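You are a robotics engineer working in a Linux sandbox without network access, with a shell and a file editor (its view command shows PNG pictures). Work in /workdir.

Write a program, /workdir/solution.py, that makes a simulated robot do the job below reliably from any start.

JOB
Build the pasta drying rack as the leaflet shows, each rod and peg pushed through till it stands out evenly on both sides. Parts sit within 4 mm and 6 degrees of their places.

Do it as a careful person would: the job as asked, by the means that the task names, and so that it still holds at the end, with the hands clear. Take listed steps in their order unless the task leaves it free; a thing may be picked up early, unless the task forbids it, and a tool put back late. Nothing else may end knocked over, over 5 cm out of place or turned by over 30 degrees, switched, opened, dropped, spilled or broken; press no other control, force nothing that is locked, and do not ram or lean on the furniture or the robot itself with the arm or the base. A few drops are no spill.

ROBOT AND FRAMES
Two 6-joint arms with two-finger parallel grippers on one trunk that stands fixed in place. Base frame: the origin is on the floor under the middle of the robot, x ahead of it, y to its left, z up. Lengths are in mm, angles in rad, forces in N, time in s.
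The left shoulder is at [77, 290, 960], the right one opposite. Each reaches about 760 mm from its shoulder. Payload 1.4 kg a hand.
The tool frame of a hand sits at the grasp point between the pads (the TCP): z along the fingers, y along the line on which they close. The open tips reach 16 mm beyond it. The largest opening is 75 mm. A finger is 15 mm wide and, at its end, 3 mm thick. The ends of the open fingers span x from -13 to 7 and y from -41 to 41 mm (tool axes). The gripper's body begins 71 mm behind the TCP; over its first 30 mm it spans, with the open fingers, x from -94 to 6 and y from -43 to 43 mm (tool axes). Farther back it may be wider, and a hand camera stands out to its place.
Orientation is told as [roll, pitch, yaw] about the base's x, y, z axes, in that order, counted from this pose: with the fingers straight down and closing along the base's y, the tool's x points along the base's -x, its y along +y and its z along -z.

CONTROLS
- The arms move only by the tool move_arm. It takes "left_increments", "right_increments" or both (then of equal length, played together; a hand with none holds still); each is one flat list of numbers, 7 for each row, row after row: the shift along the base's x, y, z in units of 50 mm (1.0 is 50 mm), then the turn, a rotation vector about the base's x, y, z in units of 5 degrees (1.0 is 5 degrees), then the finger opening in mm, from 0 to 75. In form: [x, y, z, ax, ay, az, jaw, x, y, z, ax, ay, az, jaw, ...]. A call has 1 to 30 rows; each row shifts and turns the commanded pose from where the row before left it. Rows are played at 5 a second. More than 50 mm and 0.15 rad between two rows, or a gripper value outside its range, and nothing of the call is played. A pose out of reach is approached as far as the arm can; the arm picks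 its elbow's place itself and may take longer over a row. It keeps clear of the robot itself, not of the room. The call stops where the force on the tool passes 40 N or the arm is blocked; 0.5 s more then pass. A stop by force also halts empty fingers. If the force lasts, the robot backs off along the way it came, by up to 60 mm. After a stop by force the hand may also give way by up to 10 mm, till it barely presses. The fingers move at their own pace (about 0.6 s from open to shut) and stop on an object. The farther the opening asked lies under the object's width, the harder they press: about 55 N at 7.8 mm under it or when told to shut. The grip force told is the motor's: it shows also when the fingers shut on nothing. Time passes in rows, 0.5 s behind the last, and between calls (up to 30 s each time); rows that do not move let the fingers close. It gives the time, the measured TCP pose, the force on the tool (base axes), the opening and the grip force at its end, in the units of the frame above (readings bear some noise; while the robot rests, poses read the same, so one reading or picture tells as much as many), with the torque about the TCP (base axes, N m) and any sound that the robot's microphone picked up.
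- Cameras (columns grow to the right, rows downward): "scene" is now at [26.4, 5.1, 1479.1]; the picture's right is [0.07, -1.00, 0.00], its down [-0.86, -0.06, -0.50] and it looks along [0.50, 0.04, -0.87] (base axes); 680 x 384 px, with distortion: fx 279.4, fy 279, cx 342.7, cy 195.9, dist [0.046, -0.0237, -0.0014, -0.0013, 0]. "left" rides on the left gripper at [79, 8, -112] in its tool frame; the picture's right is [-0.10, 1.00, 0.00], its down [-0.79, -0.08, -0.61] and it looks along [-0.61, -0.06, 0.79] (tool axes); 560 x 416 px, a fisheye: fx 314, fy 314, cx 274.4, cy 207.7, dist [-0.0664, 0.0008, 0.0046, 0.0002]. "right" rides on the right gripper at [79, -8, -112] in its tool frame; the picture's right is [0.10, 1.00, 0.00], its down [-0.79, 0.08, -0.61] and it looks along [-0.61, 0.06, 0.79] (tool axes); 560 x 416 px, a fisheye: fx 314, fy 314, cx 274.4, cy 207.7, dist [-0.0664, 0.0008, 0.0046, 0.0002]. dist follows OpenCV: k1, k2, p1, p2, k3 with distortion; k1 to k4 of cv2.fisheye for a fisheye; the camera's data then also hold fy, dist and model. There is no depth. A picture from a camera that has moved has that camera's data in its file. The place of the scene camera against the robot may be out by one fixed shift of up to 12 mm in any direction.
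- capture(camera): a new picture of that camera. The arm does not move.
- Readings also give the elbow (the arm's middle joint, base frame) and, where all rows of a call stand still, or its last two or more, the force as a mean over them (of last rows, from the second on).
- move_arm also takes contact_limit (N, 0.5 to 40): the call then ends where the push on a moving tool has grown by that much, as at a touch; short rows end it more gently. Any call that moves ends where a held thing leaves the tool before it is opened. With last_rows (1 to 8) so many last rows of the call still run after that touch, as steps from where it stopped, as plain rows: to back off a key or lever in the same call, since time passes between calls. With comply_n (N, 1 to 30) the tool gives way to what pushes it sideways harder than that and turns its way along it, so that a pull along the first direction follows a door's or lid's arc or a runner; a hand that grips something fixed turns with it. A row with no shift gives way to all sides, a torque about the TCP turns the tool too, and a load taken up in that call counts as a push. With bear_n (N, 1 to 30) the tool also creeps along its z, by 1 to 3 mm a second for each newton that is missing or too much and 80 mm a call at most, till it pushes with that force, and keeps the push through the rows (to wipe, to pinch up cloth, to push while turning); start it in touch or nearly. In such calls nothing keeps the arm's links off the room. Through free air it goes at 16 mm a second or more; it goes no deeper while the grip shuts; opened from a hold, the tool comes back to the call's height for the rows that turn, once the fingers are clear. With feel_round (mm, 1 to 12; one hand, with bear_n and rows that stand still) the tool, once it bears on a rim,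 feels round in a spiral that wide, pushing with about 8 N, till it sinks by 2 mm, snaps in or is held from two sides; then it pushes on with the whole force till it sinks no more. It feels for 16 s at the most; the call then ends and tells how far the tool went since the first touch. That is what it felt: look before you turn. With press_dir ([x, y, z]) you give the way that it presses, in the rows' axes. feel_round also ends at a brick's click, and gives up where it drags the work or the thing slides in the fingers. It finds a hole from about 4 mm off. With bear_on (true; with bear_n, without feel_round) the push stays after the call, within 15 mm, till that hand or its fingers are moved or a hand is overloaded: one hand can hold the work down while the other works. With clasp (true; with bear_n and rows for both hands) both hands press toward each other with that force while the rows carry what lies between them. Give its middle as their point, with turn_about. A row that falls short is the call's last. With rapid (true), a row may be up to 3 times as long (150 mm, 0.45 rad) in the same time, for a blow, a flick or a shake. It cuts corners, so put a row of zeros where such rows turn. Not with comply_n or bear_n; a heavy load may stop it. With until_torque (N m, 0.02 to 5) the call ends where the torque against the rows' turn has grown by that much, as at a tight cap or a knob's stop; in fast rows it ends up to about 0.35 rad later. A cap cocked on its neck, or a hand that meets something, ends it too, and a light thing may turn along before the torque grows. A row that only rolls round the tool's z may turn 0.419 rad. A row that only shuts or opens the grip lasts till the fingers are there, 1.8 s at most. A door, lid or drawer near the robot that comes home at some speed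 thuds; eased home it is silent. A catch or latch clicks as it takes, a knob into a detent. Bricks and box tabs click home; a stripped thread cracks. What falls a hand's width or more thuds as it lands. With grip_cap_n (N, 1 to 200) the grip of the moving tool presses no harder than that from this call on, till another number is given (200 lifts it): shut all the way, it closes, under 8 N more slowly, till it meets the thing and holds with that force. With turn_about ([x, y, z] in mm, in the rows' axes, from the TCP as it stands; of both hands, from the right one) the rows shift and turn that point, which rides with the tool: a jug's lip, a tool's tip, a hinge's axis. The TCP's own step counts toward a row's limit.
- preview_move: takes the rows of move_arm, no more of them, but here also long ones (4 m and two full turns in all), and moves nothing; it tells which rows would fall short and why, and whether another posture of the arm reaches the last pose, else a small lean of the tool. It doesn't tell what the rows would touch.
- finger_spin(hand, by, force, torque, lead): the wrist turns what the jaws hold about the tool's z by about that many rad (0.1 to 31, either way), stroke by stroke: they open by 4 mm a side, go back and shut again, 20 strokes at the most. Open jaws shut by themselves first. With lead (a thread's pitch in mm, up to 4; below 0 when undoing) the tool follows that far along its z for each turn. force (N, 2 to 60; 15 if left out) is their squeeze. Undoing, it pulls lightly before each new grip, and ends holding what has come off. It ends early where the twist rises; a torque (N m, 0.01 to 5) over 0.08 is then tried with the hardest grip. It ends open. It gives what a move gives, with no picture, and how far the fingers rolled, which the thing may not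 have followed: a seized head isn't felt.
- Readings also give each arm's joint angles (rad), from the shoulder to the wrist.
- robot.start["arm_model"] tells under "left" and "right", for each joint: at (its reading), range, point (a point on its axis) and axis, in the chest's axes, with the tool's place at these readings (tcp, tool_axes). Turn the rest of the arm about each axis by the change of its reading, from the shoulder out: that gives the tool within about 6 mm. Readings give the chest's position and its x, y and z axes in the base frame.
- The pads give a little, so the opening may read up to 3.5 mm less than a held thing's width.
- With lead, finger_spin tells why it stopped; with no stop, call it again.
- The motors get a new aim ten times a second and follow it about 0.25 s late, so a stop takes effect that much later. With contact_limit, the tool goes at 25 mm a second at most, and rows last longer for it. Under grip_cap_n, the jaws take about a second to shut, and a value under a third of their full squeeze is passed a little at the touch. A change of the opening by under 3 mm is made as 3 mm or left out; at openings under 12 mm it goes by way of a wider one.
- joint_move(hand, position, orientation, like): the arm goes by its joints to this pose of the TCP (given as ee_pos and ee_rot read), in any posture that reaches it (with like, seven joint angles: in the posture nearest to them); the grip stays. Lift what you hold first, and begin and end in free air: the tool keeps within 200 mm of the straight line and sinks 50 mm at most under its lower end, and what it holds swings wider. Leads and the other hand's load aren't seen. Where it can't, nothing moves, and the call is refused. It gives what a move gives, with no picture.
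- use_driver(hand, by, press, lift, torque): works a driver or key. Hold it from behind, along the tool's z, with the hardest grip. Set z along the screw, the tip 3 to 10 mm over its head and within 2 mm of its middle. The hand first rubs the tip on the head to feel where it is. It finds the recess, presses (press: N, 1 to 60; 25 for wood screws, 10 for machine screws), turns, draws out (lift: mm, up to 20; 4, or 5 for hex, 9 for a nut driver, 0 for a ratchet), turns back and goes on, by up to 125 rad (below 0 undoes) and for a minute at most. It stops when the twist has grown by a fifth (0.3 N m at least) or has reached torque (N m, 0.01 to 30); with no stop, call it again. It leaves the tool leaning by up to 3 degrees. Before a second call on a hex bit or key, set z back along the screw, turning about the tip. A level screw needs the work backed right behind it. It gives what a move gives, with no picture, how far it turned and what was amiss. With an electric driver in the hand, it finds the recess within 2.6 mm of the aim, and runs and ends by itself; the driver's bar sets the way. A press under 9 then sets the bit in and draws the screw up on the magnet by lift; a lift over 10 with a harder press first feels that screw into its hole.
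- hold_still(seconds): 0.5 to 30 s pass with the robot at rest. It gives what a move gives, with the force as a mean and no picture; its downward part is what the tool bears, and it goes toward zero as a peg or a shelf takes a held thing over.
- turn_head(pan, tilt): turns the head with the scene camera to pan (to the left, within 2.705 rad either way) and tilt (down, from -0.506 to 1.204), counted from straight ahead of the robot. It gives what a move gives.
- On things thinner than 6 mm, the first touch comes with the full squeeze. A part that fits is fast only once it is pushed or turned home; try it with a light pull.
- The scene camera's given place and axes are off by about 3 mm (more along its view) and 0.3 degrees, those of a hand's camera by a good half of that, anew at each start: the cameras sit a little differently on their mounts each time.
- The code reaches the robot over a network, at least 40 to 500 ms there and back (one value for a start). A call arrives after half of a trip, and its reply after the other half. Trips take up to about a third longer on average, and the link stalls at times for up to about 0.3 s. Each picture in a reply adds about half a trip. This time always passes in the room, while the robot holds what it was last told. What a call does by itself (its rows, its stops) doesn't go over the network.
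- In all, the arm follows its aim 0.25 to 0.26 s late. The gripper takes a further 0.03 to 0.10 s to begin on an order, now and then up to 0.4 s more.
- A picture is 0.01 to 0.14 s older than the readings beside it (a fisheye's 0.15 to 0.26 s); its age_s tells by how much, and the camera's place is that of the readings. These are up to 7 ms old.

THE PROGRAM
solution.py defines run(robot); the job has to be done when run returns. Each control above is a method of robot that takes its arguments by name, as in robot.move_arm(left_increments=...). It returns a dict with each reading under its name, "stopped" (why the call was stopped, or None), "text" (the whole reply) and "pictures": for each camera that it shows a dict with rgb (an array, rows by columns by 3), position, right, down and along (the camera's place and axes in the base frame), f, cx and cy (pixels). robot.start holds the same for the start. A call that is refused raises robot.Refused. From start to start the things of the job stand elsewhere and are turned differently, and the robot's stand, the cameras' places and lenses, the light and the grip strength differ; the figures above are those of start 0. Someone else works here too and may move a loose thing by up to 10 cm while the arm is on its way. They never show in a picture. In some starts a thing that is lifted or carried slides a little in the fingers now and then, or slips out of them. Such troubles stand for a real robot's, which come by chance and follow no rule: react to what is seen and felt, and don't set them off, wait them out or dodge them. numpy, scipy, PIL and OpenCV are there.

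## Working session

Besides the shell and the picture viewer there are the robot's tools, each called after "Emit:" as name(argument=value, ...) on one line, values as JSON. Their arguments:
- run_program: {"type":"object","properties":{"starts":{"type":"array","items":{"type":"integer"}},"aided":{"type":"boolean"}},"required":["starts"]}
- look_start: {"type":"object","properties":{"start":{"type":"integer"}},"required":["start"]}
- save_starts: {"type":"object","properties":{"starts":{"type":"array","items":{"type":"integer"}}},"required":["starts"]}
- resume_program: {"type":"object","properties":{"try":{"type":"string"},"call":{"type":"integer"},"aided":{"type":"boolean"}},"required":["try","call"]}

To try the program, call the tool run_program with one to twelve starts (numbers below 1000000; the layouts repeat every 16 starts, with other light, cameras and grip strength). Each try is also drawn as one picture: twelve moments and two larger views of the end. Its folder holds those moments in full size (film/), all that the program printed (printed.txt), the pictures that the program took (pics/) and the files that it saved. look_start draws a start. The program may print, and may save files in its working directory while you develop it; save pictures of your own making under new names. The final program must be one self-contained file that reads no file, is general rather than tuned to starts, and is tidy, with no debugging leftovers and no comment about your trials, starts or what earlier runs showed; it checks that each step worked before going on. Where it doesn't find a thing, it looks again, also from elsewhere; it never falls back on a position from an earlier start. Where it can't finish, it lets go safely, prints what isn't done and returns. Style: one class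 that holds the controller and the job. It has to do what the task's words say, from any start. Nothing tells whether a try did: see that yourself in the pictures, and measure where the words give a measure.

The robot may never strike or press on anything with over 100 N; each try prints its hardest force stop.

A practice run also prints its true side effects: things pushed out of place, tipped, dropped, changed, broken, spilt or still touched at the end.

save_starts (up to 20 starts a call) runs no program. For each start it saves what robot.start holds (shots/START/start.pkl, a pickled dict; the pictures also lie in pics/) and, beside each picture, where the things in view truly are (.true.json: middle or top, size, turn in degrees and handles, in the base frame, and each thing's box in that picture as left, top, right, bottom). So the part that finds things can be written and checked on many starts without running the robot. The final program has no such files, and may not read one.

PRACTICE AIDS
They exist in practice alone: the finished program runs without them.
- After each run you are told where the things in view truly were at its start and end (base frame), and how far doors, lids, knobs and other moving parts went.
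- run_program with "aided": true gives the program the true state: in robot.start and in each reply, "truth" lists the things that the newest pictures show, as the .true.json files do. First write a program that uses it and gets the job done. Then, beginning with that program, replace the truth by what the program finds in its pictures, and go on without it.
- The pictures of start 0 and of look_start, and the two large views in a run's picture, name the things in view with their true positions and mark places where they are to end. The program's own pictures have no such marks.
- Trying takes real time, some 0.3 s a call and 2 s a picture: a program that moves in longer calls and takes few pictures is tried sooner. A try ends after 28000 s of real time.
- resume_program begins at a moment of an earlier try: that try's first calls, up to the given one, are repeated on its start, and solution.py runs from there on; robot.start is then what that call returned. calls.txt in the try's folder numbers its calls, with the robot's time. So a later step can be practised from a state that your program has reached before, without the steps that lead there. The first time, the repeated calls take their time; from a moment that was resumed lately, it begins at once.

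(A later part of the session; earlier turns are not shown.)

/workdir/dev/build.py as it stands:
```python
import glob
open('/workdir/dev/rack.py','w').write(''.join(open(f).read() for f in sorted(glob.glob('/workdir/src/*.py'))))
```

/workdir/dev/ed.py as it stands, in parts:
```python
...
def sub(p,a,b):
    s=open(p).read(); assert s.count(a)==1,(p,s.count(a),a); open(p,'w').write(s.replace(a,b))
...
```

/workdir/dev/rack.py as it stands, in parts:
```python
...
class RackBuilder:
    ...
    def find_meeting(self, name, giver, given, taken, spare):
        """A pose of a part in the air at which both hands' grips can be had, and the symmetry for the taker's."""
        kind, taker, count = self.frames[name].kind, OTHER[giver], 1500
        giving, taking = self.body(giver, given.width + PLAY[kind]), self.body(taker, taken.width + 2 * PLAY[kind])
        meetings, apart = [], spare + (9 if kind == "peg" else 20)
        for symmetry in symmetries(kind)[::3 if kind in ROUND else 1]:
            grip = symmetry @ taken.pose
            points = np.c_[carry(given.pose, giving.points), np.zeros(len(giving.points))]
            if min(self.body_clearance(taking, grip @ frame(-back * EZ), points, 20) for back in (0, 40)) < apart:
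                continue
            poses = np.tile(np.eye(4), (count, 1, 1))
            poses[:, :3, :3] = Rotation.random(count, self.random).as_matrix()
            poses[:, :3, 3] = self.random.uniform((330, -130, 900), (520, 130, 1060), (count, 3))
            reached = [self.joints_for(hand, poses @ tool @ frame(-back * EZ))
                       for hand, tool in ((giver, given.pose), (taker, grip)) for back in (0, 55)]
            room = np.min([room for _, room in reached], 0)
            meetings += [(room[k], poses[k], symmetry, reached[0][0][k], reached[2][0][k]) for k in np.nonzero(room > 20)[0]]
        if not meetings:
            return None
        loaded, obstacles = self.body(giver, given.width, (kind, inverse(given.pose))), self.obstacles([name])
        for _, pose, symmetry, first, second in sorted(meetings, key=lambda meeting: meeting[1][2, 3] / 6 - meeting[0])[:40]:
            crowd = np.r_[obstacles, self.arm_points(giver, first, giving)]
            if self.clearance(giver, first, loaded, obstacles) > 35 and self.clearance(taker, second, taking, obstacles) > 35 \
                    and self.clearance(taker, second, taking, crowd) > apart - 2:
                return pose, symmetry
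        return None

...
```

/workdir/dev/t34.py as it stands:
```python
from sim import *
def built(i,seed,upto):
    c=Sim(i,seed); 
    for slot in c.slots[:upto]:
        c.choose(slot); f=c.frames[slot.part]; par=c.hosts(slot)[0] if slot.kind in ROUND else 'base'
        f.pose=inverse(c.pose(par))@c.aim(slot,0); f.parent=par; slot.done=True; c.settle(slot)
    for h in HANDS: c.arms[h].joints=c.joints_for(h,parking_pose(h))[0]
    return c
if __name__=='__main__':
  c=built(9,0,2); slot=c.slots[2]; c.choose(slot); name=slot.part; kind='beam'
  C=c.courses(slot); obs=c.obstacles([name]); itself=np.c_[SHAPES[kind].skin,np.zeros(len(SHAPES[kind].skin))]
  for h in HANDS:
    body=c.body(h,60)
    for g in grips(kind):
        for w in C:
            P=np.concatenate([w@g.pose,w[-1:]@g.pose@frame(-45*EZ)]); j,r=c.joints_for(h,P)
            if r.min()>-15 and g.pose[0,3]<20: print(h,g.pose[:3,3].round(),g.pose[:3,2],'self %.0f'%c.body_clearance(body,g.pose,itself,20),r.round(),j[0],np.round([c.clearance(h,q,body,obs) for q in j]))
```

```bash
cd /workdir; cat src/d_search.py src/d_seeing.py; cat dev/sim.py dev/t38.py dev/sol_dev.py
```

```text
    # ---------------------------------------------------------------- finding

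    def blanked(self, camera, picture):
        """A picture with the parts blacked out that are in the rack or in a hand."""
        rgb, into = picture["rgb"].copy(), inverse(self.pose(camera + " camera"))
        for name in self.parts() if "base" in self.parts() else ():
            points = carry(into @ self.pose(name), SHAPES[self.frames[name].kind].skin)
            if self.frames[name].parent != "table" and points[:, 2].min() > 20:
                outline = cv2.convexHull(project(picture, points).round().astype(np.int32))
                cv2.fillConvexPoly(rgb, outline, (0, 0, 0))
                cv2.polylines(rgb, [outline], True, (0, 0, 0), 5)
        return {**picture, "rgb": rgb}

    def spot(self, camera, picture, kind, lie, count, area=WORK_AREA):
        """The best places in a picture for a kind of part that lies on the table, clear of the known parts: score, pose."""
        axes, middle, top = LIES[kind][lie]
        cell, step = {"peg": (1.5, 6), "peg rest": (3.0, 10), "rod": (2.5, 2)}.get(kind, (3.0, 3))
        places, colours = top_view(self.blanked(camera, picture), self.pose(camera + " camera"), TABLE_Z + top, cell, *area)
        table = table_and_leaflet(colours)[0]
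        if not table.any():
            return []
        image, places = likeness(kind, lie, colours, table), places - EZ * (top - middle)
        scores, yaws = np.full(image.shape, -1.0), np.zeros(image.shape)
        for yaw in np.arange(-90, 270 if kind == "upright" else 90, step) * DEG:
            score = cv2.filter2D(image, -1, stencil(kind, turn(EZ * yaw) @ axes, cell), borderType=cv2.BORDER_CONSTANT)
            yaws[score > scores], scores = yaw, np.maximum(score, scores)
        spots, known = [], [(self.frames[name].kind, self.pose(name)) for name in self.parts()]
        while len(spots) < count:
            for other, pose in known:
                scores[depth_in(other, carry(inverse(pose), places)) < (4 if other == "base" and kind in ROUND else 12)] = -1
            best = np.unravel_index(scores.argmax(), scores.shape)
            known = [(kind, frame(places[best], turn(EZ * yaws[best]) @ axes))]
            spots.append((scores[best], known[0][1]))
        return spots

    def register(self, name, camera, pose, slack):
        """Takes a part that a camera spotted into the filter; it lies level, give or take some slack (mm)."""
        kind, view = name.split()[0], self.pose(camera + " camera")
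        upward = np.abs(pose[2, :3]) > 0.7
        spread = np.r_[np.where(upward, slack, 30), np.where(upward, 10, slack / 3)]
        spread[4] *= kind not in ROUND
        self.add_frame(name, "table", shifted(pose, -TABLE_Z * EZ), spread, kind)
        self.assume(name, camera + " camera", inverse(view) @ pose,
                    [None if up else 4 + slack for up in upward] + [(4 if kind == "peg" else 2) if up else None for up in upward])

    def spot_missing(self, camera, picture, point=None, reach=0.0):
        """Looks in a picture, all over or round a point, for the parts whose places are not known, and confirms them.
        Pegs are too small for the head's camera."""
        sought = self.missing()
        for kind in KIT:
            around = reach + (0 if kind == "peg" else 150)
            area = (point[:2] - around, point[:2] + around) if reach else WORK_AREA
            for lie in range(len(LIES[kind])):
                names = [name for name in self.missing() if name.startswith(kind)]
                if not names or (kind == "peg" and camera == "scene"):
                    break
                spots = self.spot(camera, picture, kind, lie, len(names), area)
                self.note("spots", kind, lie, [round(score, 2) for score, _ in spots])
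                for name, (score, pose) in zip(names, spots):
                    if score > SPOT_SCORE[kind][lie]:
                        if kind == "base" and pose[0, 0] < 0:
                            pose = pose @ frame(axes=turn(EZ * np.pi))
                        disturbed = name in self.frames and kind != "base"
                        self.register(name, camera, pose, (8 if kind in ROUND else 1.5) if disturbed else 0.2)
        self.confirm([name for name in sought if name in self.parts()])

    def missing(self):
        return [name for name in NAMES if name not in self.parts()]

    def forget(self, name):
        """Strikes a part off the known ones, and its place in the rack off the filled ones."""
        self.frames[name].kind = None
        for slot in self.slots:
            if slot.part == name:
                slot.part, slot.done = None, False
        for rider in self.parts() if name != "base" else ():
            if self.frames[rider].parent == name:
                self.attach(rider, "base")

    def overlook(self, point, height):
        """Brings a free hand's camera high over a point of the table. Gives the hand, or None."""
        for hand in sorted(HANDS, key=lambda side: np.linalg.norm(arm_root(side) - point)):
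            heading = np.arctan2(*(point - arm_root(hand))[1::-1])
            body, obstacles = self.body(hand, 75), self.obstacles()
            for lean, aside in product(np.arange(5, 56, 10) * DEG, (0, 0.5, -0.5)):
                pose = frame(point, tool_axes(heading + aside, lean)) @ frame((-15, 0, -height))
                joints, room = self.joints_for(hand, pose)
                if not self.arms[hand].holds and room > 15 and self.clearance(hand, joints, body, obstacles) > 35:
                    self.park(OTHER[hand])
                    self.travel(hand, pose)
                    self.set_jaw(hand, 75)
                    return hand
        return None

    def note_leaflet(self, picture):
        """Puts a screen of obstacle points where the leaflet stands, with some to spare on both sides."""
        places, colours = top_view(picture, self.pose("scene camera"), TABLE_Z, 3.0, *WORK_AREA)
        sheet = table_and_leaflet(colours)[1]
        columns = np.nonzero(sheet.any(0))[0]
        if len(columns) > 40:
            columns = columns[len(columns) // 4:-len(columns) // 4]
            foot = places[sheet[:, columns].argmax(0), columns]
            line = np.polyfit(foot[:, 1], foot[:, 0], 1)
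            y, z = np.meshgrid(foot[:, 1].mean() + np.arange(-300, 301, 15), np.arange(0, 281, 15))
            self.leaflet = np.stack([np.polyval(line, y) + 0.15 * z, y, TABLE_Z + z], -1).reshape(-1, 3)

    def survey(self):
        """Finds the parts whose places are not known: with the head's camera, then with the hands' from above."""
        self.park(*HANDS)
        picture = self.robot.capture(camera="scene")["pictures"]["scene"]
        if not len(self.leaflet):
            self.note_leaflet(picture)
        self.spot_missing("scene", picture)
        hints = []
        for kind in {name.split()[0] for name in self.missing()}:
            hints += [(score + 0.2, pose) for score, pose in self.spot("scene", picture, "peg rest" if kind == "peg" else kind, 0, 2)]
            hints += self.spot("scene", picture, kind, -1, 3)
        self.note("hints", [(round(score, 2), pose[:2, 3].round()) for score, pose in hints])
        stops = [(pose[:3, 3], 130) for score, pose in sorted(hints, key=lambda hint: -hint[0]) if score > 0.45]
        stops += [(np.array([x, y, TABLE_Z]), 220) for x, y in product((350, 580), (-450, -220, 10, 240, 470))]
        for point, height in stops:
            hand = self.missing() and self.overlook(point, height)
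            if hand:
                self.see(hand)
                self.spot_missing(hand, self.picture, point, 0.7 * height)

    def confirm(self, names):
        """Checks spotted parts from above with the hands' cameras, and forgets those that are not there."""
        while names:
            point = self.pose(names[0])[:3, 3]
            hand = self.overlook(point, 130 if names[0].startswith("peg") else 170)
            near = [name for name in names if hand and np.linalg.norm(self.pose(name)[:3, 3] - point) < 170]
            lost = self.see(hand, near) if hand else []
            clear = [name for name in near if self.fits[name].length > 1.5 * SHAPES[self.frames[name].kind].radius]
            for name in lost:
                self.forget(name)
            names = [name for name in names[1:] if name not in lost + clear]

    def see(self, camera, wanted=(), fresh=True):
        """Takes a picture into the filter. Gives those of the wanted parts that are in view and not where they should be."""
        if fresh:
            self.picture = self.robot.capture(camera=camera)["pictures"][camera]
        eye, before, best = self.pose(camera + " camera")[:3, 3], (self.snapshot(), self.cov.copy()), None
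        names = [name for name in self.parts() if name in wanted or self.frames[name].kind not in ROUND
                 or np.linalg.norm(self.pose(name)[:3, 3] - eye) < 330]
        for attempt in range(4):
            self.restore(*before)
            for name in set(best[1]) & set(wanted) if best else ():
                self.allow_move(name, 3 if attempt == 3 else 1)
            for hand in HANDS if attempt >= 2 else ():
                self.loosen(hand, (2.5, 2.5, 2.5, 0.6, 0.6, 0.6), about=(0, 0, -100))
            fits = self.fit_picture(camera, self.picture, names)
            score = sum(fit.share * fit.length for fit in fits.values()) / (1 + sum(fit.length for fit in fits.values()))
            lost = [name for name, fit in fits.items() if fit.length > 50 and fit.share < FOUND_SHARE[self.frames[name].kind]]
            if best is None or score > best[0] + 0.02 * attempt:
                best = score, lost, self.snapshot(), self.cov, fits
            if best[0] > 0.75 and not set(best[1]) & set(wanted):
                break
        _, lost, *state, self.fits = best
        self.restore(*(before if lost else state))
        if lost and len(lost) < len(names):
            self.fit_picture(camera, self.picture, [name for name in names if name not in lost])
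        self.note("see", camera, self.picture, self.fits)
        return [name for name in wanted if name in lost]

    def expect(self, camera, name):
        if self.see(camera, [name]):
            raise Lost([name])

    def allow_move(self, name, size):
        """Allows that a part has moved a little, in the ways that are open to it."""
        entry = self.frames[name]
        if entry.parent in HANDS:
            self.allow_slip(entry.parent, size)
        elif entry.parent == "table":
            up = np.abs(entry.pose[2, :3]) if entry.kind not in ROUND else np.full(3, 0.5) * (1, 0, 1)
            self.loosen(name, 2 * size * np.r_[1.05 - up, 0.02 + up])
        else:
            self.allow_sway(size)
            sag = {"peg": 2.0, "rod": 0.7}.get(entry.kind, 0.4)
            hole = inverse(entry.pose)[1, 3] * EY * (entry.kind in ROUND)
            self.loosen(name, size * np.r_[0.3 + 2 * np.abs(SEATS[entry.kind].way), sag, 0.4, sag], about=hole)

    def restore(self, snapshot, cov):
        self.apply(snapshot, np.zeros(len(cov)))
        self.cov = cov.copy()

    def view_doubt(self, hand, joints, pair, focus):
        """The covariance of one part's pose against another's, at a point, from a picture at these joint readings."""
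        arm, spread = self.arms[hand], np.zeros((6, 6))
        arm.joints, actual = joints, arm.joints
        edges = self.expected_edges(hand, self.robot.start["pictures"][hand], pair)
        arm.joints = actual
        for index, name in enumerate(pair):
            own, lever = edges.owner == index, adjoint(inverse(self.pose(name)) @ frame(focus)) / TURN_LEVER
            slope = np.einsum("ni,nij->nj", edges.normal[own], edges.slope[own][..., self.frames[name].span]) @ lever
            slope = np.c_[slope, ~edges.crease[own] / 10]
            weight = np.minimum(edges.length[own] / 6, 1) * np.where(edges.crease[own], 0.5, 1.5)
            spread += np.linalg.inv(slope.T @ (weight[:, None] * slope) + np.eye(7) / 16)[:6, :6]
        return spread

    def rate_views(self, hand, pair, point, keep_off, distances):
        """Free joint readings from which a hand's camera adds to what is known of a point of one part against another,
        the best first."""
        arm, count, pose = self.arms[hand], 5000, self.pose(pair[0])
        focus = carry(pose, point)
        slope = TURN_LEVER[:, None] * adjoint(frame(axes=pose[:3, :3])) @ self.relation(*pair, point)[1]
        known = np.linalg.inv(slope @ self.cov @ slope.T + np.eye(6) / 50)
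        toward = np.arctan2(*(focus - arm_root(hand))[1::-1])
        angles = self.random.uniform((-1.5, 0, -1.8), (1.5, 1.8, 1.8), (count, 3)) + (toward, 0, 0)
        rays = np.c_[self.random.uniform((-0.5, -0.5), (0.5, -0.05), (count, 2)), np.ones(count)]
        spots = carry(self.frames[hand + " camera"].pose, unit(rays) * self.random.uniform(*distances, (count, 1)))
        poses = np.array([frame(focus, tool_axes(*angle)) @ frame(-spot) for angle, spot in zip(angles, spots)])
        joints, room = self.joints_for(hand, poses)
        body, obstacles, views = self.body(hand, 75), np.r_[self.obstacles(arm=OTHER[hand]), keep_off], []
        heights = (poses[:, 2, :3] @ body.points.T).min(1) + poses[:, 2, 3] - TABLE_Z
        for candidate in joints[(room > 12) & (heights > 60)]:
            if len(views) < 60 and self.clearance(hand, candidate, body, obstacles) > 25:
                spread = self.view_doubt(hand, candidate, pair, focus)
                doubt = np.trace(np.linalg.inv(known + np.linalg.inv(spread))) + 0.03 * np.trace(spread[:3, :3])
                views.append((doubt * (1 + np.linalg.norm((candidate - arm.joints) * JOINT_LEVER) / 2000), candidate))
        return [candidate for _, candidate in sorted(views, key=lambda view: view[0])]

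    def look(self, hand, pair, point=(0, 0, 0), keep_off=np.zeros((0, 4))):
        """A free hand looks at a point of one part against another from the best place that it can get to, near or far,
        or else from its parking place. Gives the parts not found."""
        views = (view for distances in ((170, 330), (330, 480))
                 for view in self.rate_views(hand, pair, point, keep_off, distances)[:12])
        legs = next(filter(None, (self.route(hand, view, 15.0, 0.2) for view in views)), None)
        self.travel(hand, self.pose_for(hand, legs[-1]) if legs else parking_pose(hand), legs)
        self.set_jaw(hand, 75)
        return self.see(hand, pair)

    def sight(self, hand, pair, point, keep_off):
        """A free hand looks from place after place till a point of one part is known against another well enough."""
        enough, seen = 0.5 + 0.5 * EY * (self.frames[pair[0]].kind in ROUND), False
        for _ in range(3):
            lost = self.look(hand, pair, point, keep_off)
            self.note("sight", pair, lost, self.doubt(*pair, point)[:3])
            seen |= not lost
            if not lost and (self.doubt(*pair, point)[:3] < enough).all():
                break
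        if not seen:
            raise Lost(lost)
"""offline stand-in: planning only.  python sim.py SEED layouts..."""
from util import *
import sys, traceback
class Refused(Exception): pass
FOOT=[(736,135,790,-300),(712,165,724,-255),(640,150,700,-270),(655,390,709,-21),(778,174,745,-240),(670,240,652,-171),(850,150,745,-255),(724,210,760,-225),(784,60,760,-345),(808,270,760,-165),(760,210,799,-225),(739,255,730,-180),(715,75,700,-345),(790,180,850,-240),(661,210,730,-210),(775,390,754,-15)]
class Sim(RackBuilder):
    def __init__(s,i,seed,verbose=False):
        st=pickle.load(open(f'/workdir/shots/{i}/start.pkl','rb'))
        robot=SimpleNamespace(start=st,Refused=Refused,capture=lambda camera:st)
        super().__init__(robot); s.log=[]; s.verbose=verbose
        s.rng=np.random.default_rng(1000*seed+i); s.random=np.random.default_rng(seed)
        v,V=np.linalg.eigh(s.cov); d=V@(np.sqrt(np.maximum(v,0))*s.rng.normal(size=len(v))); d[:6]=0
        s.apply(s.snapshot(),d)
        s.add_frame('scene camera',None,camera_pose(st['pictures']['scene']),np.zeros(6))
        a=np.array(FOOT[i],float); line=np.polyfit(a[1::2],a[::2],1); y,z=np.meshgrid(a[1::2].mean()+np.arange(-300,301,15),np.arange(0,281,15)); s.leaflet=np.stack([np.polyval(line,y)+.15*z,y,TABLE_Z+z],-1).reshape(-1,3)
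        seed_truth(s,true_things(i)); s.w={h:0 for h in HANDS}
        s.cov*=0.05; s.n=0; s.t0=time.time()
    def say(s,*w):
        s.log.append(' '.join(map(str,w)))
        if s.verbose: print('%4.0f'%(time.time()-s.t0),*w)
    def note(s,*w):
        if w[0]=='done': s.say('done',w[1]); s.cov*=0.2
    def follow(s,hand,path,learn=0.,**o):
        s.arms[hand].joints=np.array(path[-1]); s.n+=1
    def set_jaw(s,hand,jaw,squeeze=200):
        a=s.arms[hand]; a.jaw,a.squeeze=float(np.clip(jaw,0,75)),squeeze; a.gap=a.jaw if jaw>0 else s.w[hand]-1.5
    def grasp(s,hand,name,grip):
        s.w[hand]=grip.width; s.say('grasp',hand,name,grip.width,grip.pose[:3,3].round(),grip.pose[:3,2].round(2))
        super().grasp(hand,name,grip)
        e=s.frames[name]; d=s.rng.normal(size=6)*(1.5,0,1.5,0,1.5*DEG,0); e.pose=nudge(d)@e.pose
    def see(s,camera,wanted=(),fresh=True):
        s.fits={n:Match(1,300,20) for n in s.parts()}; s.cov*=0.5; return []
    def doubt(s,*a): return np.full(6,0.1)
    def survey(s):
        s.park(*HANDS)
        if s.missing(): raise SystemExit('survey '+str(s.missing()))
    def lay_down(s,hand):
        s.say('LAY',s.arms[hand].holds); super().lay_down(hand)
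    def hand_over(s,name,*a):
        s.say('HANDOVER',name[:2]); super().hand_over(name,*a)
    def let_go(s,hand,slot):
        if slot.kind not in ROUND and s.misses(slot)[1].max()<5:
            s.frames[slot.part].pose=inverse(s.pose(hand))@s.aim(slot,0)
        super().let_go(hand,slot)
    def rate_views(s,hand,pair,point,keep,dist):
        v=super().rate_views(hand,pair,point,keep,dist)
        if dist[0]>300: s.say('FARVIEW',hand,pair[0],len(v))
        return v
    def recover(s,slot,t):
        s.say('TROUBLE',slot.kind,slot.x,t); super().recover(slot,t)
    upto=10
    def go(s):
        import io,contextlib
        try:
            with contextlib.redirect_stdout(sys.stdout if s.verbose else io.StringIO()):
                s.slots=s.slots[:s.upto]; s.park(*HANDS); s.work_off(FIRST_SLACK)
                for slot in s.slots: slot.done=slot.kind not in ROUND
                s.work_off(LAST_SLACK); s.leave()
            return 'ok'
        except Trouble as e: return 'FAIL %s'%e
        except SystemExit as e: return 'FAIL %s'%e
if __name__=='__main__':
    seed=int(sys.argv[1]); L=[int(a) for a in sys.argv[2:] if a[0]!='-'] or range(16); Sim.upto=3 if '-3' in sys.argv else 10
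    for i in L:
        t=time.time(); c=Sim(i,seed,'-v' in sys.argv); r=c.go()
        b=c.pose('base')
        print(f'L{i} s{seed} base {b[:2,3].round()} yaw {np.arctan2(b[1,0],b[0,0])/DEG:.0f} {r} {time.time()-t:.0f}s',' | '.join(l for l in c.log if l.startswith(('TROUBLE','LAY','HANDOVER','FAR')))[:900],flush=True)
def loadst(i=0):
    c=Sim.__new__(Sim); c.__dict__.update(pickle.load(open('/tmp/st.pkl','rb'))); st=pickle.load(open(f'/workdir/shots/{i}/start.pkl','rb'))
    c.robot=SimpleNamespace(start=st,Refused=Refused,capture=lambda camera:st); return c
from t34 import *
c=built(int(sys.argv[1]),0,0); slot=c.slots[0]; c.choose(slot); name=slot.part
holds=c.holds_on(name,False,shifted(c.pose(name),50*EZ)); C=c.courses(slot)
takers={h:c.fitting_holds(OTHER[h],slot) for h in HANDS}
for h in holds[:24]:
    f=c.rate_grips(h.hand,name,[h.grip],C,6); t=time.time(); r=c.find_hand_over(name,h.hand,h.grip,takers[h.hand],3.0)
    print(h.hand,round(h.rating,1),h.grip.pose[:3,3].round(),h.grip.pose[:3,0].round(2),h.grip.pose[:3,2].round(2),[round(x.rating,1) for x in f],r and (round(r[0].rating,1),r[0].grip.pose[:3,3].round(),r[0].grip.pose[:3,2].round(2)),'%.1f'%(time.time()-t))
import sys; sys.path.insert(0,'/workdir/dev')
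from harness import *
def run(robot):
    def go():
        c=Dev(Bot(robot)); c.quiet=True; c.build()
    full(go)
```

```bash
cd /workdir/dev; cat ed.py; python - <<'E'
from ed import *
sub(F,"points, 20) for back in (0, 40)) < apart","points, 40) for back in (0, 40)) < apart")
E
python build.py; export OMP_NUM_THREADS=1 OPENBLAS_NUM_THREADS=1; python t38.py 0
```

```text
A,B,C,DS,D,E,F,G,H=['/workdir/src/'+n+'.py' for n in 'a_geometry b_head c_filter d_search d_seeing e_motion f_holding g_fitting h_job'.split()]
def sub(p,a,b):
    s=open(p).read(); assert s.count(a)==1,(p,s.count(a),a); open(p,'w').write(s.replace(a,b))
def method(p,name,text):
    """replace a whole method"""
    import re
    s=open(p).read(); a=s.index(f'    def {name}('); m=re.search(r'\n\n    (def |@|# ---)',s[a:]); b=a+m.start()+1 if m else len(s)
    open(p,'w').write(s[:a]+text.strip('\n')+'\n'+s[b:])
left 6.0 [-0. 10. -8.] [ 0.   -0.26 -0.97] [ 0.   -0.97  0.26] [] None 0.0
left 5.5 [ -0.  11. -11.] [ 0.   -0.5  -0.87] [ 0.   -0.87  0.5 ] [] (np.float64(11.4), array([-6.,  0., 50.]), array([-1.,  0.,  0.])) 0.0
left 4.9 [ 0. 11. 19.] [ 0.   -0.5  -0.87] [ 0.   -0.87  0.5 ] [] None 0.0
left 4.8 [ -0.  10. -38.] [ 0.   -0.26 -0.97] [ 0.   -0.97  0.26] [] (np.float64(11.4), array([-6.,  0., 50.]), array([-1.,  0.,  0.])) 0.0
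left 4.6 [ 0. 10. 22.] [ 0.   -0.26 -0.97] [ 0.   -0.97  0.26] [] None 0.0
left 3.9 [ 0. 11. 44.] [ 0.   -0.5  -0.87] [ 0.   -0.87  0.5 ] [] None 0.0
left 3.9 [ -0.  11. -41.] [ 0.   -0.5  -0.87] [ 0.   -0.87  0.5 ] [] (np.float64(11.4), array([-6.,  0., 50.]), array([-1.,  0.,  0.])) 0.0
left 3.9 [ -0.   9. -35.] [ 0.  0. -1.] [ 0. -1.  0.] [] None 0.0
left 3.6 [ -0.  10. -11.] [ 0.   -0.71 -0.71] [ 0.   -0.71  0.71] [] (np.float64(11.4), array([-6.,  0., 50.]), array([-1.,  0.,  0.])) 0.0
left 3.5 [ -0.  10. -68.] [ 0.   -0.26 -0.97] [ 0.   -0.97  0.26] [] (np.float64(11.4), array([-6.,  0., 50.]), array([-1.,  0.,  0.])) 0.0
left 3.4 [ -0.   9. -65.] [ 0.  0. -1.] [ 0. -1.  0.] [] (np.float64(5.5), array([ 3.,  0., 51.]), array([-0.97, -0.  , -0.26])) 0.0
left 2.1 [ -0.  11. -71.] [ 0.   -0.5  -0.87] [ 0.   -0.87  0.5 ] [] (np.float64(11.4), array([-6.,  0., 50.]), array([-1.,  0.,  0.])) 0.0
left 1.8 [ 0. 10. 47.] [ 0.   -0.26 -0.97] [ 0.   -0.97  0.26] [] None 0.0
left 1.7 [ -0.  10. -41.] [ 0.   -0.71 -0.71] [ 0.   -0.71  0.71] [] (np.float64(11.4), array([-6.,  0., 50.]), array([-1.,  0.,  0.])) 0.0
left 1.1 [-0.  9. -5.] [ 0.  0. -1.] [ 0. -1.  0.] [] None 0.0
left -0.2 [ -0.  10. -71.] [ 0.   -0.71 -0.71] [ 0.   -0.71  0.71] [] (np.float64(11.4), array([-6.,  0., 50.]), array([-1.,  0.,  0.])) 0.0
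left -12.1 [  0.  10. -62.] [ 0.    0.26 -0.97] [-0.   -0.97 -0.26] [] None 0.0
```

```bash
cd /workdir/dev; export OMP_NUM_THREADS=1 OPENBLAS_NUM_THREADS=1; nproc; for s in 0 1; do python sim.py $s -3; done
```

```text
1
L0 s0 base [559.  46.] yaw -5 ok 17s HANDOVER up | HANDOVER up
L1 s0 base [ 517. -121.] yaw -14 ok 16s HANDOVER up | HANDOVER up
L2 s0 base [409. -81.] yaw 4 ok 14s 
L3 s0 base [421.  91.] yaw -23 ok 15s HANDOVER up | HANDOVER up
L4 s0 base [479.  59.] yaw 12 ok 11s HANDOVER up
L5 s0 base [450. -25.] yaw 20 ok 16s HANDOVER be
L6 s0 base [557. -41.] yaw 14 ok 16s HANDOVER up | HANDOVER up | HANDOVER be
L7 s0 base [507. -36.] yaw -13 ok 12s HANDOVER up
L8 s0 base [ 546. -106.] yaw -8 ok 15s HANDOVER up | HANDOVER up
L9 s0 base [560. -60.] yaw -5 ok 19s HANDOVER up | HANDOVER up | HANDOVER be
L10 s0 base [ 550. -123.] yaw -4 ok 13s HANDOVER up | HANDOVER up
L11 s0 base [518.  61.] yaw 4 ok 20s HANDOVER up | HANDOVER up | TROUBLE beam 0 no free way for the right hand
L12 s0 base [444. -52.] yaw 18 ok 13s HANDOVER up | HANDOVER up
L13 s0 base [582. -12.] yaw -2 ok 17s HANDOVER up | HANDOVER up | HANDOVER be
L14 s0 base [428.  59.] yaw -4 ok 12s HANDOVER up
L15 s0 base [546.  90.] yaw -4 ok 17s HANDOVER up | HANDOVER up
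L0 s1 base [559.  46.] yaw -5 ok 19s HANDOVER up | HANDOVER up
L1 s1 base [ 517. -121.] yaw -14 ok 15s HANDOVER up | HANDOVER up
L2 s1 base [409. -81.] yaw 4 ok 14s 
L3 s1 base [421.  91.] yaw -23 ok 15s HANDOVER up | HANDOVER up
L4 s1 base [479.  59.] yaw 12 ok 12s HANDOVER up
L5 s1 base [450. -25.] yaw 20 ok 20s HANDOVER be
L6 s1 base [557. -41.] yaw 14 ok 17s HANDOVER up | HANDOVER up | HANDOVER be
L7 s1 base [507. -36.] yaw -13 ok 11s HANDOVER up
L8 s1 base [ 546. -106.] yaw -8 ok 14s HANDOVER up | HANDOVER up
L9 s1 base [560. -60.] yaw -5 ok 17s HANDOVER up | HANDOVER up | HANDOVER be
L10 s1 base [ 550. -123.] yaw -4 ok 13s HANDOVER up | HANDOVER up
L11 s1 base [518.  61.] yaw 4 ok 17s HANDOVER up | HANDOVER up
L12 s1 base [444. -52.] yaw 18 ok 12s HANDOVER up
L13 s1 base [582. -12.] yaw -2 ok 17s HANDOVER up | HANDOVER up | HANDOVER be
L14 s1 base [428.  59.] yaw -4 ok 12s HANDOVER up
L15 s1 base [546.  90.] yaw -4 ok 15s HANDOVER up | HANDOVER up
```

```bash
cd /workdir; cp dev/sol_dev.py solution.py; cat dev/harness.py; cat dev/final.py; cat dev/show.py
```

```text
"""dev only: logging robot, checkpoints, overlays"""
from util import *
import os, traceback
T0=time.time()
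class Bot:
    def __init__(s,robot,n=0): s.r=robot; s.start=robot.start; s.Refused=robot.Refused; s.n=n; s.last=robot.start; s.truth={}
    def __getattr__(s,k):
        f=getattr(s.r,k)
        def call(**kw):
            r=f(**kw); s.n+=1; s.last=r
            odd=[l for l in r.get('text','').split('\n') if l and not l.startswith(('time_s','left_','right_','chest','head','truth')) and 'joints allow a turn' not in l]
            if odd and k!='capture': print(f'[{s.n}] TEXT',' / '.join(odd)[:300])
            if r.get('stopped'): print(f'[{s.n}] STOPPED',k,r['stopped'])
            return r
        return call
class Dev(RackBuilder):
    quiet=False; prev=''; ndone=0
    def note(s,*w):
        n=s.robot.n
        if w[0]=='see':
            _,cam,pic,fits=w
            os.makedirs('ov',exist_ok=True)
            try: cv2.imwrite(f'ov/{n:03d}_{cam}.jpg',overlay(s,cam,pic)[:,:,::-1])
            except Exception: pass
            if not s.quiet or any(sh<.7 and l>50 for sh,l,_ in fits.values()): print(f'[{n}] see {cam}',' '.join(f"{k.replace(' ','')[:2]+k[-1]}:{sh:.2f}/{l:.0f}" for k,(sh,l,_) in fits.items() if l>50 and (sh<.8 or l>400)))
        elif w[0]=='done': s.checkpoint('done%d'%s.ndone,quiet=True); s.ndone+=1; print(f'[{n}] DONE',w[1],'t=%.0f real=%.0f'%(s.reading['time_s'],time.time()-T0))
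        else:
            line=' '.join(map(str,(f'[{n}]',*w)))
            if line!=s.prev: print(line)
            s.prev=line
    def see(s,camera,*a,**k):
        if s.keep: s.checkpoint(f'see{s.robot.n+1}',quiet=True)
        r=super().see(camera,*a,**k)
        if s.keep: pickle.dump(s.robot.last,open(f'ck/pic{s.robot.n}.pkl','wb'))
        return r
    keep=True
    def checkpoint(s,tag,quiet=False):
        os.makedirs('ck',exist_ok=True)
        d={k:v for k,v in s.__dict__.items() if k not in('robot','last_fit')}
        d['reading']={k:v for k,v in d['reading'].items() if k!='pictures'}
        st={'pictures':{c:{k:(v if k!='rgb' else np.zeros(v.shape[:2]+(0,))) for k,v in p.items()} for c,p in s.robot.start['pictures'].items()}}
        pickle.dump((d,s.robot.n,st),open(f'ck/{tag}.pkl','wb'))
        if not quiet: print(f'[{s.robot.n}] checkpoint',tag,'t=%.0f'%s.reading['time_s'])
    @classmethod
    def resume(cls,robot,path):
        d,n,st=pickle.load(open(path,'rb')); c=cls.__new__(cls); c.__dict__.update(d)
        for a in c.arms.values(): a.__dict__.setdefault('trail',[])
        c.robot=Bot(robot,n) if robot else SimpleNamespace(n=n); c.robot.start=st; return c
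def seed(c,things): seed_truth(c,things)
def compare(c,things):
    """filter minus truth for the parts"""
    out=''
    for t in things:
        k=KIND.get(t['name']); N=[n for n in c.parts() if n.startswith(k or '?')]
        if N:
            n=min(N,key=lambda n:np.linalg.norm(c.pose(n)[:3,3]-t['centre'])); e=c.pose(n)[:3,3]-t['centre']
            out+=' %s(%.0f %.0f %.0f)'%(n[:2]+n[-1],*e)
    return out
def guarded(f):
    def run(robot):
        t=time.time()
        try: f(robot)
        except Exception: print(traceback.format_exc()[-1500:])
        print('real %.0f s'%(time.time()-t))
    return run

def full(robot,quiet=True):
    """whole job; the detailed log goes to log.txt, a digest to the output"""
    import sys,io,contextlib
    out=sys.stdout
    class Tee:
        def __init__(s): s.f=open('log.txt','w'); s.buf=''
        def write(s,t):
            s.f.write(t); s.f.flush(); s.buf+=t
            while '\n' in s.buf:
                l,s.buf=s.buf.split('\n',1)
                if not l.startswith('[') or 'STOPPED' in l: out.write(l[:200]+'\n')
        def flush(s): pass
    with contextlib.redirect_stdout(Tee()):
        t=time.time()
        try: robot()
        except Exception: print(traceback.format_exc()[-1200:])
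        print('real %.0f s'%(time.time()-t))
"""python dev/final.py OUT: rack.py without the notes"""
import ast,sys
src=open('/workdir/dev/rack.py').read(); lines=src.split('\n'); drop=set()
for n in ast.walk(ast.parse(src)):
    if isinstance(n,ast.Expr) and isinstance(n.value,ast.Call) and getattr(n.value.func,'attr','')=='note': drop|=set(range(n.lineno-1,n.end_lineno))
    if isinstance(n,ast.FunctionDef) and n.name=='note': drop|=set(range(n.lineno-2,n.end_lineno))
    if isinstance(n,ast.Assign) and getattr(n.targets[0],'attr','')=='last_fit': drop.add(n.lineno-1)
out='\n'.join(l for i,l in enumerate(lines) if i not in drop)
ast.parse(out); assert 'note(' not in out.replace('note_leaflet(','')
open(sys.argv[1],'w').write(out); print(len(out.split('\n')),'lines, longest',max(map(len,out.split('\n'))))
import sys,glob,cv2
from util import mosaic
import os
if os.path.exists('/workdir/pics/m.png'): os.remove('/workdir/pics/m.png')
d=sys.argv[1]; ims=[]
for n in sys.argv[2:]:
    f=glob.glob(f'/workdir/runs/{d}*/ov/{int(n):03d}_*') if n.isdigit() else glob.glob(f'/workdir/runs/{d}*/film/*{n[1:]}*')
    if not f: print('no',n); continue
    ims.append(cv2.imread(sorted(f)[0])[:,:,::-1])
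mosaic(ims,min(len(ims),2 if len(ims) in(2,4) else 3))
```

Emit:
run_program(starts=[54,57])

```text
start 54: the program ran to its end; ended at 1446 s after 685 calls; force stops 0; side effects: none; picture: runs/033_start54/film.png
truly, at the start (base frame, mm): rack base middle [557.0, -41.0, 751.0], turned 104.0 degrees; top beam middle [509.0, 122.0, 754.0], turned -81.0 degrees; upright middle [528.0, 214.0, 751.0], turned 5.0 degrees; locking peg middle [639.0, -253.0, 761.0], turned -97.0 degrees; upright middle [544.0, 313.0, 751.0], turned -11.0 degrees; locking peg middle [678.0, -257.0, 761.0], turned -97.0 degrees; drying rod middle [416.0, -336.0, 762.0], turned -92.0 degrees; drying rod middle [454.0, -337.0, 762.0], turned -92.0 degrees; drying rod middle [492.0, -339.0, 762.0], turned -92.0 degrees; drying rod middle [529.0, -340.0, 762.0], turned -92.0 degrees; drying rod middle [567.0, -341.0, 762.0], turned -92.0 degrees; rod rest middle [492.0, -339.0, 751.0], turned -92.0 degrees
truly, at the end (base frame, mm): rack base middle [557.0, -41.0, 751.0], turned 104.0 degrees; top beam middle [557.0, -40.0, 946.0], turned -76.0 degrees; upright middle [665.0, -14.0, 864.0], turned -76.0 degrees; locking peg middle [665.0, -14.0, 966.0], turned -76.0 degrees; upright middle [448.0, -68.0, 864.0], turned -76.0 degrees; locking peg middle [449.0, -68.0, 966.0], turned -76.0 degrees; drying rod middle [630.0, -23.0, 945.0], turned -76.0 degrees; drying rod middle [593.0, -32.0, 945.0], turned -76.0 degrees; drying rod middle [557.0, -40.0, 945.0], turned -76.0 degrees; drying rod middle [520.0, -50.0, 945.0], turned -76.0 degrees; drying rod middle [483.0, -59.0, 946.0], turned -76.0 degrees; rod rest middle [491.0, -339.0, 751.0], turned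 -92.0 degrees
The rack is built.
real 929 s

start 57: the program ran to its end; ended at 1780 s after 900 calls; force stops 0; side effects: none; picture: runs/033_start57/film.png
truly, at the start (base frame, mm): rack base middle [560.0, -60.0, 751.0], turned 85.0 degrees; top beam middle [577.0, 130.0, 754.0], turned -97.0 degrees; upright middle [558.0, 218.0, 751.0], turned 1.0 degrees; locking peg middle [702.0, -270.0, 761.0], turned -88.0 degrees; upright middle [536.0, 325.0, 751.0], turned 15.0 degrees; locking peg middle [742.0, -268.0, 761.0], turned -88.0 degrees; drying rod middle [436.0, -357.0, 762.0], turned -90.0 degrees; drying rod middle [474.0, -357.0, 762.0], turned -90.0 degrees; drying rod middle [512.0, -357.0, 762.0], turned -90.0 degrees; drying rod middle [550.0, -357.0, 762.0], turned -90.0 degrees; drying rod middle [588.0, -358.0, 762.0], turned -90.0 degrees; rod rest middle [512.0, -357.0, 751.0], turned -90.0 degrees
truly, at the end (base frame, mm): rack base middle [564.0, -54.0, 751.0], turned 88.0 degrees; top beam middle [564.0, -54.0, 946.0], turned 88.0 degrees; upright middle [452.0, -51.0, 864.0], turned -92.0 degrees; locking peg middle [676.0, -59.0, 966.0], turned -92.0 degrees; upright middle [676.0, -58.0, 864.0], turned -92.0 degrees; locking peg middle [452.0, -50.0, 966.0], turned -92.0 degrees; drying rod middle [641.0, -57.0, 945.0], turned -92.0 degrees; drying rod middle [602.0, -55.0, 945.0], turned -92.0 degrees; drying rod middle [565.0, -55.0, 945.0], turned -92.0 degrees; drying rod middle [527.0, -53.0, 945.0], turned -92.0 degrees; drying rod middle [489.0, -53.0, 945.0], turned -91.0 degrees; rod rest middle [512.0, -357.0, 751.0], turned -90.0 degrees
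Trouble: the rod 2 does not go into its hole.
Trouble: the rod 2 does not go into its hole.
The rack is built.
real 1245 s
```

```bash
cd /workdir; ls runs/033_start57; grep -n "DONE\|Trouble\|TEXT" runs/033_start57/log.txt | cut -c1-200; echo; grep -n "DONE\|Trouble\|TEXT" runs/033_start54/log.txt | cut -c1-200
```

```text
calls.txt
ck
film
film.png
log.txt
ov
pics
printed.txt
solution.py
31:[80] DONE upright 1 t=181 real=109
53:[133] DONE upright 0 t=297 real=186
78:[192] DONE beam t=437 real=283
179:[332] DONE peg 0 t=691 real=492
225:[403] DONE peg 1 t=853 real=590
255:Trouble: the rod 2 does not go into its hole.
299:Trouble: the rod 2 does not go into its hole.
336:[613] DONE rod 2 t=1182 real=860
374:[665] DONE rod 3 t=1288 real=929
407:[712] DONE rod 4 t=1390 real=996
446:[766] DONE rod 1 t=1487 real=1067
476:[817] DONE rod 0 t=1584 real=1131
498:[848] DONE peg 0 t=1658 real=1172
524:[879] DONE peg 1 t=1729 real=1216
531:[884] DONE rod 2 t=1740 real=1223
537:[888] DONE rod 3 t=1747 real=1228
545:[892] DONE rod 4 t=1756 real=1236
552:[894] DONE rod 1 t=1756 real=1238
558:[896] DONE rod 0 t=1756 real=1240

29:[70] DONE upright 0 t=174 real=97
52:[122] DONE upright 1 t=292 real=166
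77:[171] DONE beam t=396 real=231
138:[282] DONE peg 0 t=616 real=387
183:[352] DONE peg 1 t=790 real=496
241:[448] DONE rod 0 t=975 real=622
279:[511] DONE rod 4 t=1098 real=701
306:[562] DONE rod 3 t=1203 real=767
344:[611] DONE rod 1 t=1297 real=829
370:[660] DONE rod 2 t=1395 real=896
377:[664] DONE peg 0 t=1402 real=901
383:[666] DONE peg 1 t=1402 real=903
392:[670] DONE rod 0 t=1412 real=909
400:[674] DONE rod 4 t=1420 real=915
407:[678] DONE rod 3 t=1428 real=921
413:[680] DONE rod 1 t=1428 real=923
419:[682] DONE rod 2 t=1428 real=925
```

View /workdir/runs/033_start57/film.png

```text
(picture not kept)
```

```bash
cd /workdir; sed -n 78,179p runs/033_start57/log.txt | cut -c1-170
```

```text
[192] DONE beam t=437 real=283
[192] tip peg 0 [  42.43 -151.9  -199.29] [-2.17  0.12  6.52] [1.46 0.79 0.66]
[200] see right pe1:0.69/200
[200] grasp peg 0 25 [-1.08 -1.95 -5.3 ]
[201] grasp peg 0 0 [-1.19  2.62  1.01]
[202] grasp peg 0 0 [0.36 0.58 0.95]
[203] closed peg 0 8.5
[206] see right bae:0.98/558 bem:0.22/56 up0:0.75/223 up1:0.83/444
[208] sight ['peg 0', 'upright 1'] [] [0.65 1.61 1.36]
[210] sight ['peg 0', 'upright 1'] [] [0.49 1.22 0.79]
[213] sight ['peg 0', 'upright 1'] [] [0.46 1.05 0.7 ]
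[216] tip peg 0 [ 1.4  -2.4   2.03] [ 0.22 -0.8   0.22] [0.36 0.61 0.67]
[219] tip peg 0 [-0.06  0.84 -0.7 ] [ 0.37  0.13 -0.15] [0.33 0.5  0.63]
[222] tip peg 0 [-0.04  0.83 -0.75] [ 0.63  0.08 -2.1 ] [0.32 0.53 0.76]
[225] tip peg 0 [ 1.76 -0.47 -1.44] [-0.2  -0.   -0.08] [0.31 0.39 0.74]
[228] tip peg 0 [-0.29  1.16 -0.26] [-0.06  0.08  0.1 ] [0.29 0.38 0.72]
[231] tip peg 0 [-0.75 21.94  1.11] [-0.68  0.18  2.12] [0.31 0.53 0.91]
[236] tip peg 0 [-0.24 20.18  0.14] [-0.42 -0.1   0.02] [0.3  0.67 0.42]
[236] drive 32.0 0.0 25.819071945573615
[239] tip peg 0 [-0.01 13.77 -0.06] [-0.2   0.08 -0.22] [0.29 0.76 0.39]
[239] drive 32.0 -4.326649638098469 32.22887167441544
[239] tip peg 0 [-0.01 13.77 -0.06] [-0.2   0.08 -0.22] [0.29 0.76 0.39]
[241] tip peg 0 [ 1.03 13.72  0.54] [ 2.33  0.01 -4.53] [0.29 0.76 0.39]
[242] inspect peg 0 [] [0.58 7.67 3.26]
[243] inspect peg 0 [] [  0.85 154.84  11.44]
[247] inspect peg 0 [] [  0.9  145.08  10.71]
[247] tip peg 0 [ 0.43 13.99  0.29] [ 1.73  0.   -3.17] [0.23 0.38 0.33]
[251] see right bem:0.49/326
[254] grasp peg 0 25 [ 2.63 -2.1   0.25]
[255] grasp peg 0 0 [-0.11  0.88  0.17]
[256] closed peg 0 8.5
[256] tip peg 0 [ 0.08 15.01  0.3 ] [ 1.7  -0.01 -0.18] [1.14 2.22 3.3 ]
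[257] see right up1:0.65/178
[259] sight ['peg 0', 'upright 1'] [] [0.18 1.29 0.42]
[261] sight ['peg 0', 'upright 1'] [] [0.18 1.15 0.42]
[263] see left bae:0.38/229 bem:0.94/455
[263] sight ['peg 0', 'upright 1'] [] [0.17 1.04 0.42]
[263] tip peg 0 [ 0.55 15.3  -0.48] [ 1.52  0.04 -0.34] [0.17 1.04 0.42]
[266] see left bae:0.41/229 bem:0.92/426
[267] tip peg 0 [ 0.23 26.1   0.07] [ 0.56 -0.02 -0.4 ] [0.21 0.2  0.56]
[267] drive 15.348046833281607 0.0 19.90464778401262
[269] see left bae:0.39/208 bem:0.96/433
[270] tip peg 0 [ 0.71 27.18  0.16] [ 0.79 -0.49 -1.96] [0.22 0.2  0.68]
[270] drive 9.95232389200631 3.1896206655117094 18.82086873427339
[272] see left bae:0.36/239 bem:0.93/404 pe0:0.74/59
[273] tip peg 0 [-0.79 33.95  0.26] [1.05 0.35 2.04] [0.19 0.23 0.49]
[275] see left bae:0.42/207 pe0:0.74/62
[276] see right bem:0.99/402 up1:0.63/179
[276] tip peg 0 [ 0.07 40.62  0.21] [0.49 0.65 0.04] [0.2  0.25 0.82]
[276] drive 0.0 0.0 5.38289802432881
[278] see left bae:0.38/200
[279] tip peg 0 [ 0.29 42.66 -0.04] [ 0.69  0.28 -1.29] [0.34 0.31 1.33]
[279] drive 0.0 3.7680286170301667 3.337790392516194
[281] see left bae:0.35/192
[282] tip peg 0 [-0.04 48.25  0.2 ] [ 0.34  0.44 -0.44] [0.19 0.23 0.95]
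[282] drive 0.0 6.104481891791503 -2.252061118785555
[284] see left bae:0.34/192
[285] tip peg 0 [-0.69 48.3   0.12] [ 0.29  0.44 -0.21] [0.17 0.22 0.97]
[285] drive 0.0 4.5280391086416145 -2.2997579978630256
[287] see left bae:0.33/191
[288] tip peg 0 [-0.82 48.31  0.22] [0.46 0.28 0.08] [0.17 0.22 0.93]
[288] drive 0.0 2.9182085101374966 -2.3112666604097996
[290] see left bae:0.32/191
[291] tip peg 0 [-0.96 48.42  0.24] [0.38 0.26 0.32] [0.17 0.23 0.91]
[291] drive 0.0 1.300321847850637 -2.4210504787474676
[293] see left bae:0.31/178 pe0:0.48/68
[294] tip peg 0 [-1.   48.33  0.09] [ 0.27 -0.21  0.3 ] [0.17 0.23 0.92]
[294] drive 0.0 -0.3944134872725902 -2.3282480635462406
[296] see left bae:0.30/191
[297] tip peg 0 [-0.82 48.48  0.27] [ 0.53 -0.34  0.99] [0.16 0.22 0.87]
[297] drive 0.0 -2.0241871317549585 -2.4782468718968786
[299] see left bae:0.30/199
[300] tip peg 0 [-1.11 47.49  0.79] [ 1.29 -0.11  1.09] [0.19 0.24 0.83]
[300] drive 0.0 -3.7589599420827735 -1.4941255790096903
[302] see left bae:0.38/206 pe0:0.57/66
[303] see right bem:0.97/413 up1:0.62/177
[303] tip peg 0 [-0.81 42.38  0.25] [0.78 0.04 0.17] [0.19 0.24 0.85]
[303] drive 0.0 -4.804847847389556 3.6194022603979477
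[303] tip peg 0 [-0.81 42.38  0.25] [0.78 0.04 0.17] [0.19 0.24 0.85]
[305] tip peg 0 [-0.81 42.38  0.25] [ 0.78 -0.    0.17] [0.19 0.24 0.85]
[306] see left bae:0.39/211 bem:0.96/431 pe0:0.69/90
[306] inspect peg 0 [] [ 0.69 90.44  9.95]
[307] inspect peg 0 [] [  1.   169.73  24.21]
[307] tip peg 0 [-0.93 42.58  0.44] [1.08 0.   0.51] [0.22 0.23 0.98]
[314] grasp peg 0 25 [ 2.29  3.26 -2.41]
[315] grasp peg 0 0 [-0.03 -1.09  0.5 ]
[316] closed peg 0 8.5
[316] tip peg 0 [-0.83 42.58  0.71] [ 1.69 -0.01 -0.04] [1.2  2.25 3.3 ]
[320] sight ['peg 0', 'upright 1'] [] [0.19 0.22 0.4 ]
[320] tip peg 0 [ 0.05 42.58  0.09] [ 1.32  0.03 -0.64] [0.19 0.22 0.4 ]
[323] see left bem:0.95/541 up1:0.89/484 pe0:0.45/52
[324] see right up1:0.65/116
[325] tip peg 0 [-0.35 42.81 -0.4 ] [-0.36 -0.15 -0.53] [0.21 0.26 0.35]
[325] drive 0.0 0.0 3.190653897182141
[328] tip peg 0 [-0.01 45.2  -0.4 ] [-0.59  0.05 -0.36] [0.23 0.24 0.34]
[328] drive 0.0 2.2334577280274988 0.8039550348743489
[328] tip peg 0 [-0.01 45.2  -0.4 ] [-0.59  0.05 -0.36] [0.23 0.24 0.34]
[330] tip peg 0 [-0.01 45.2  -0.4 ] [-0.59  0.   -0.36] [0.23 0.24 0.34]
[331] inspect peg 0 [] [ 0.7  46.94  3.04]
[332] inspect peg 0 [] [  0.99 188.11  23.33]
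[332] tip peg 0 [-1.   44.78 -0.99] [-1.43 -0.01  0.2 ] [0.27 0.28 0.5 ]
[332] DONE peg 0 t=691 real=492
```

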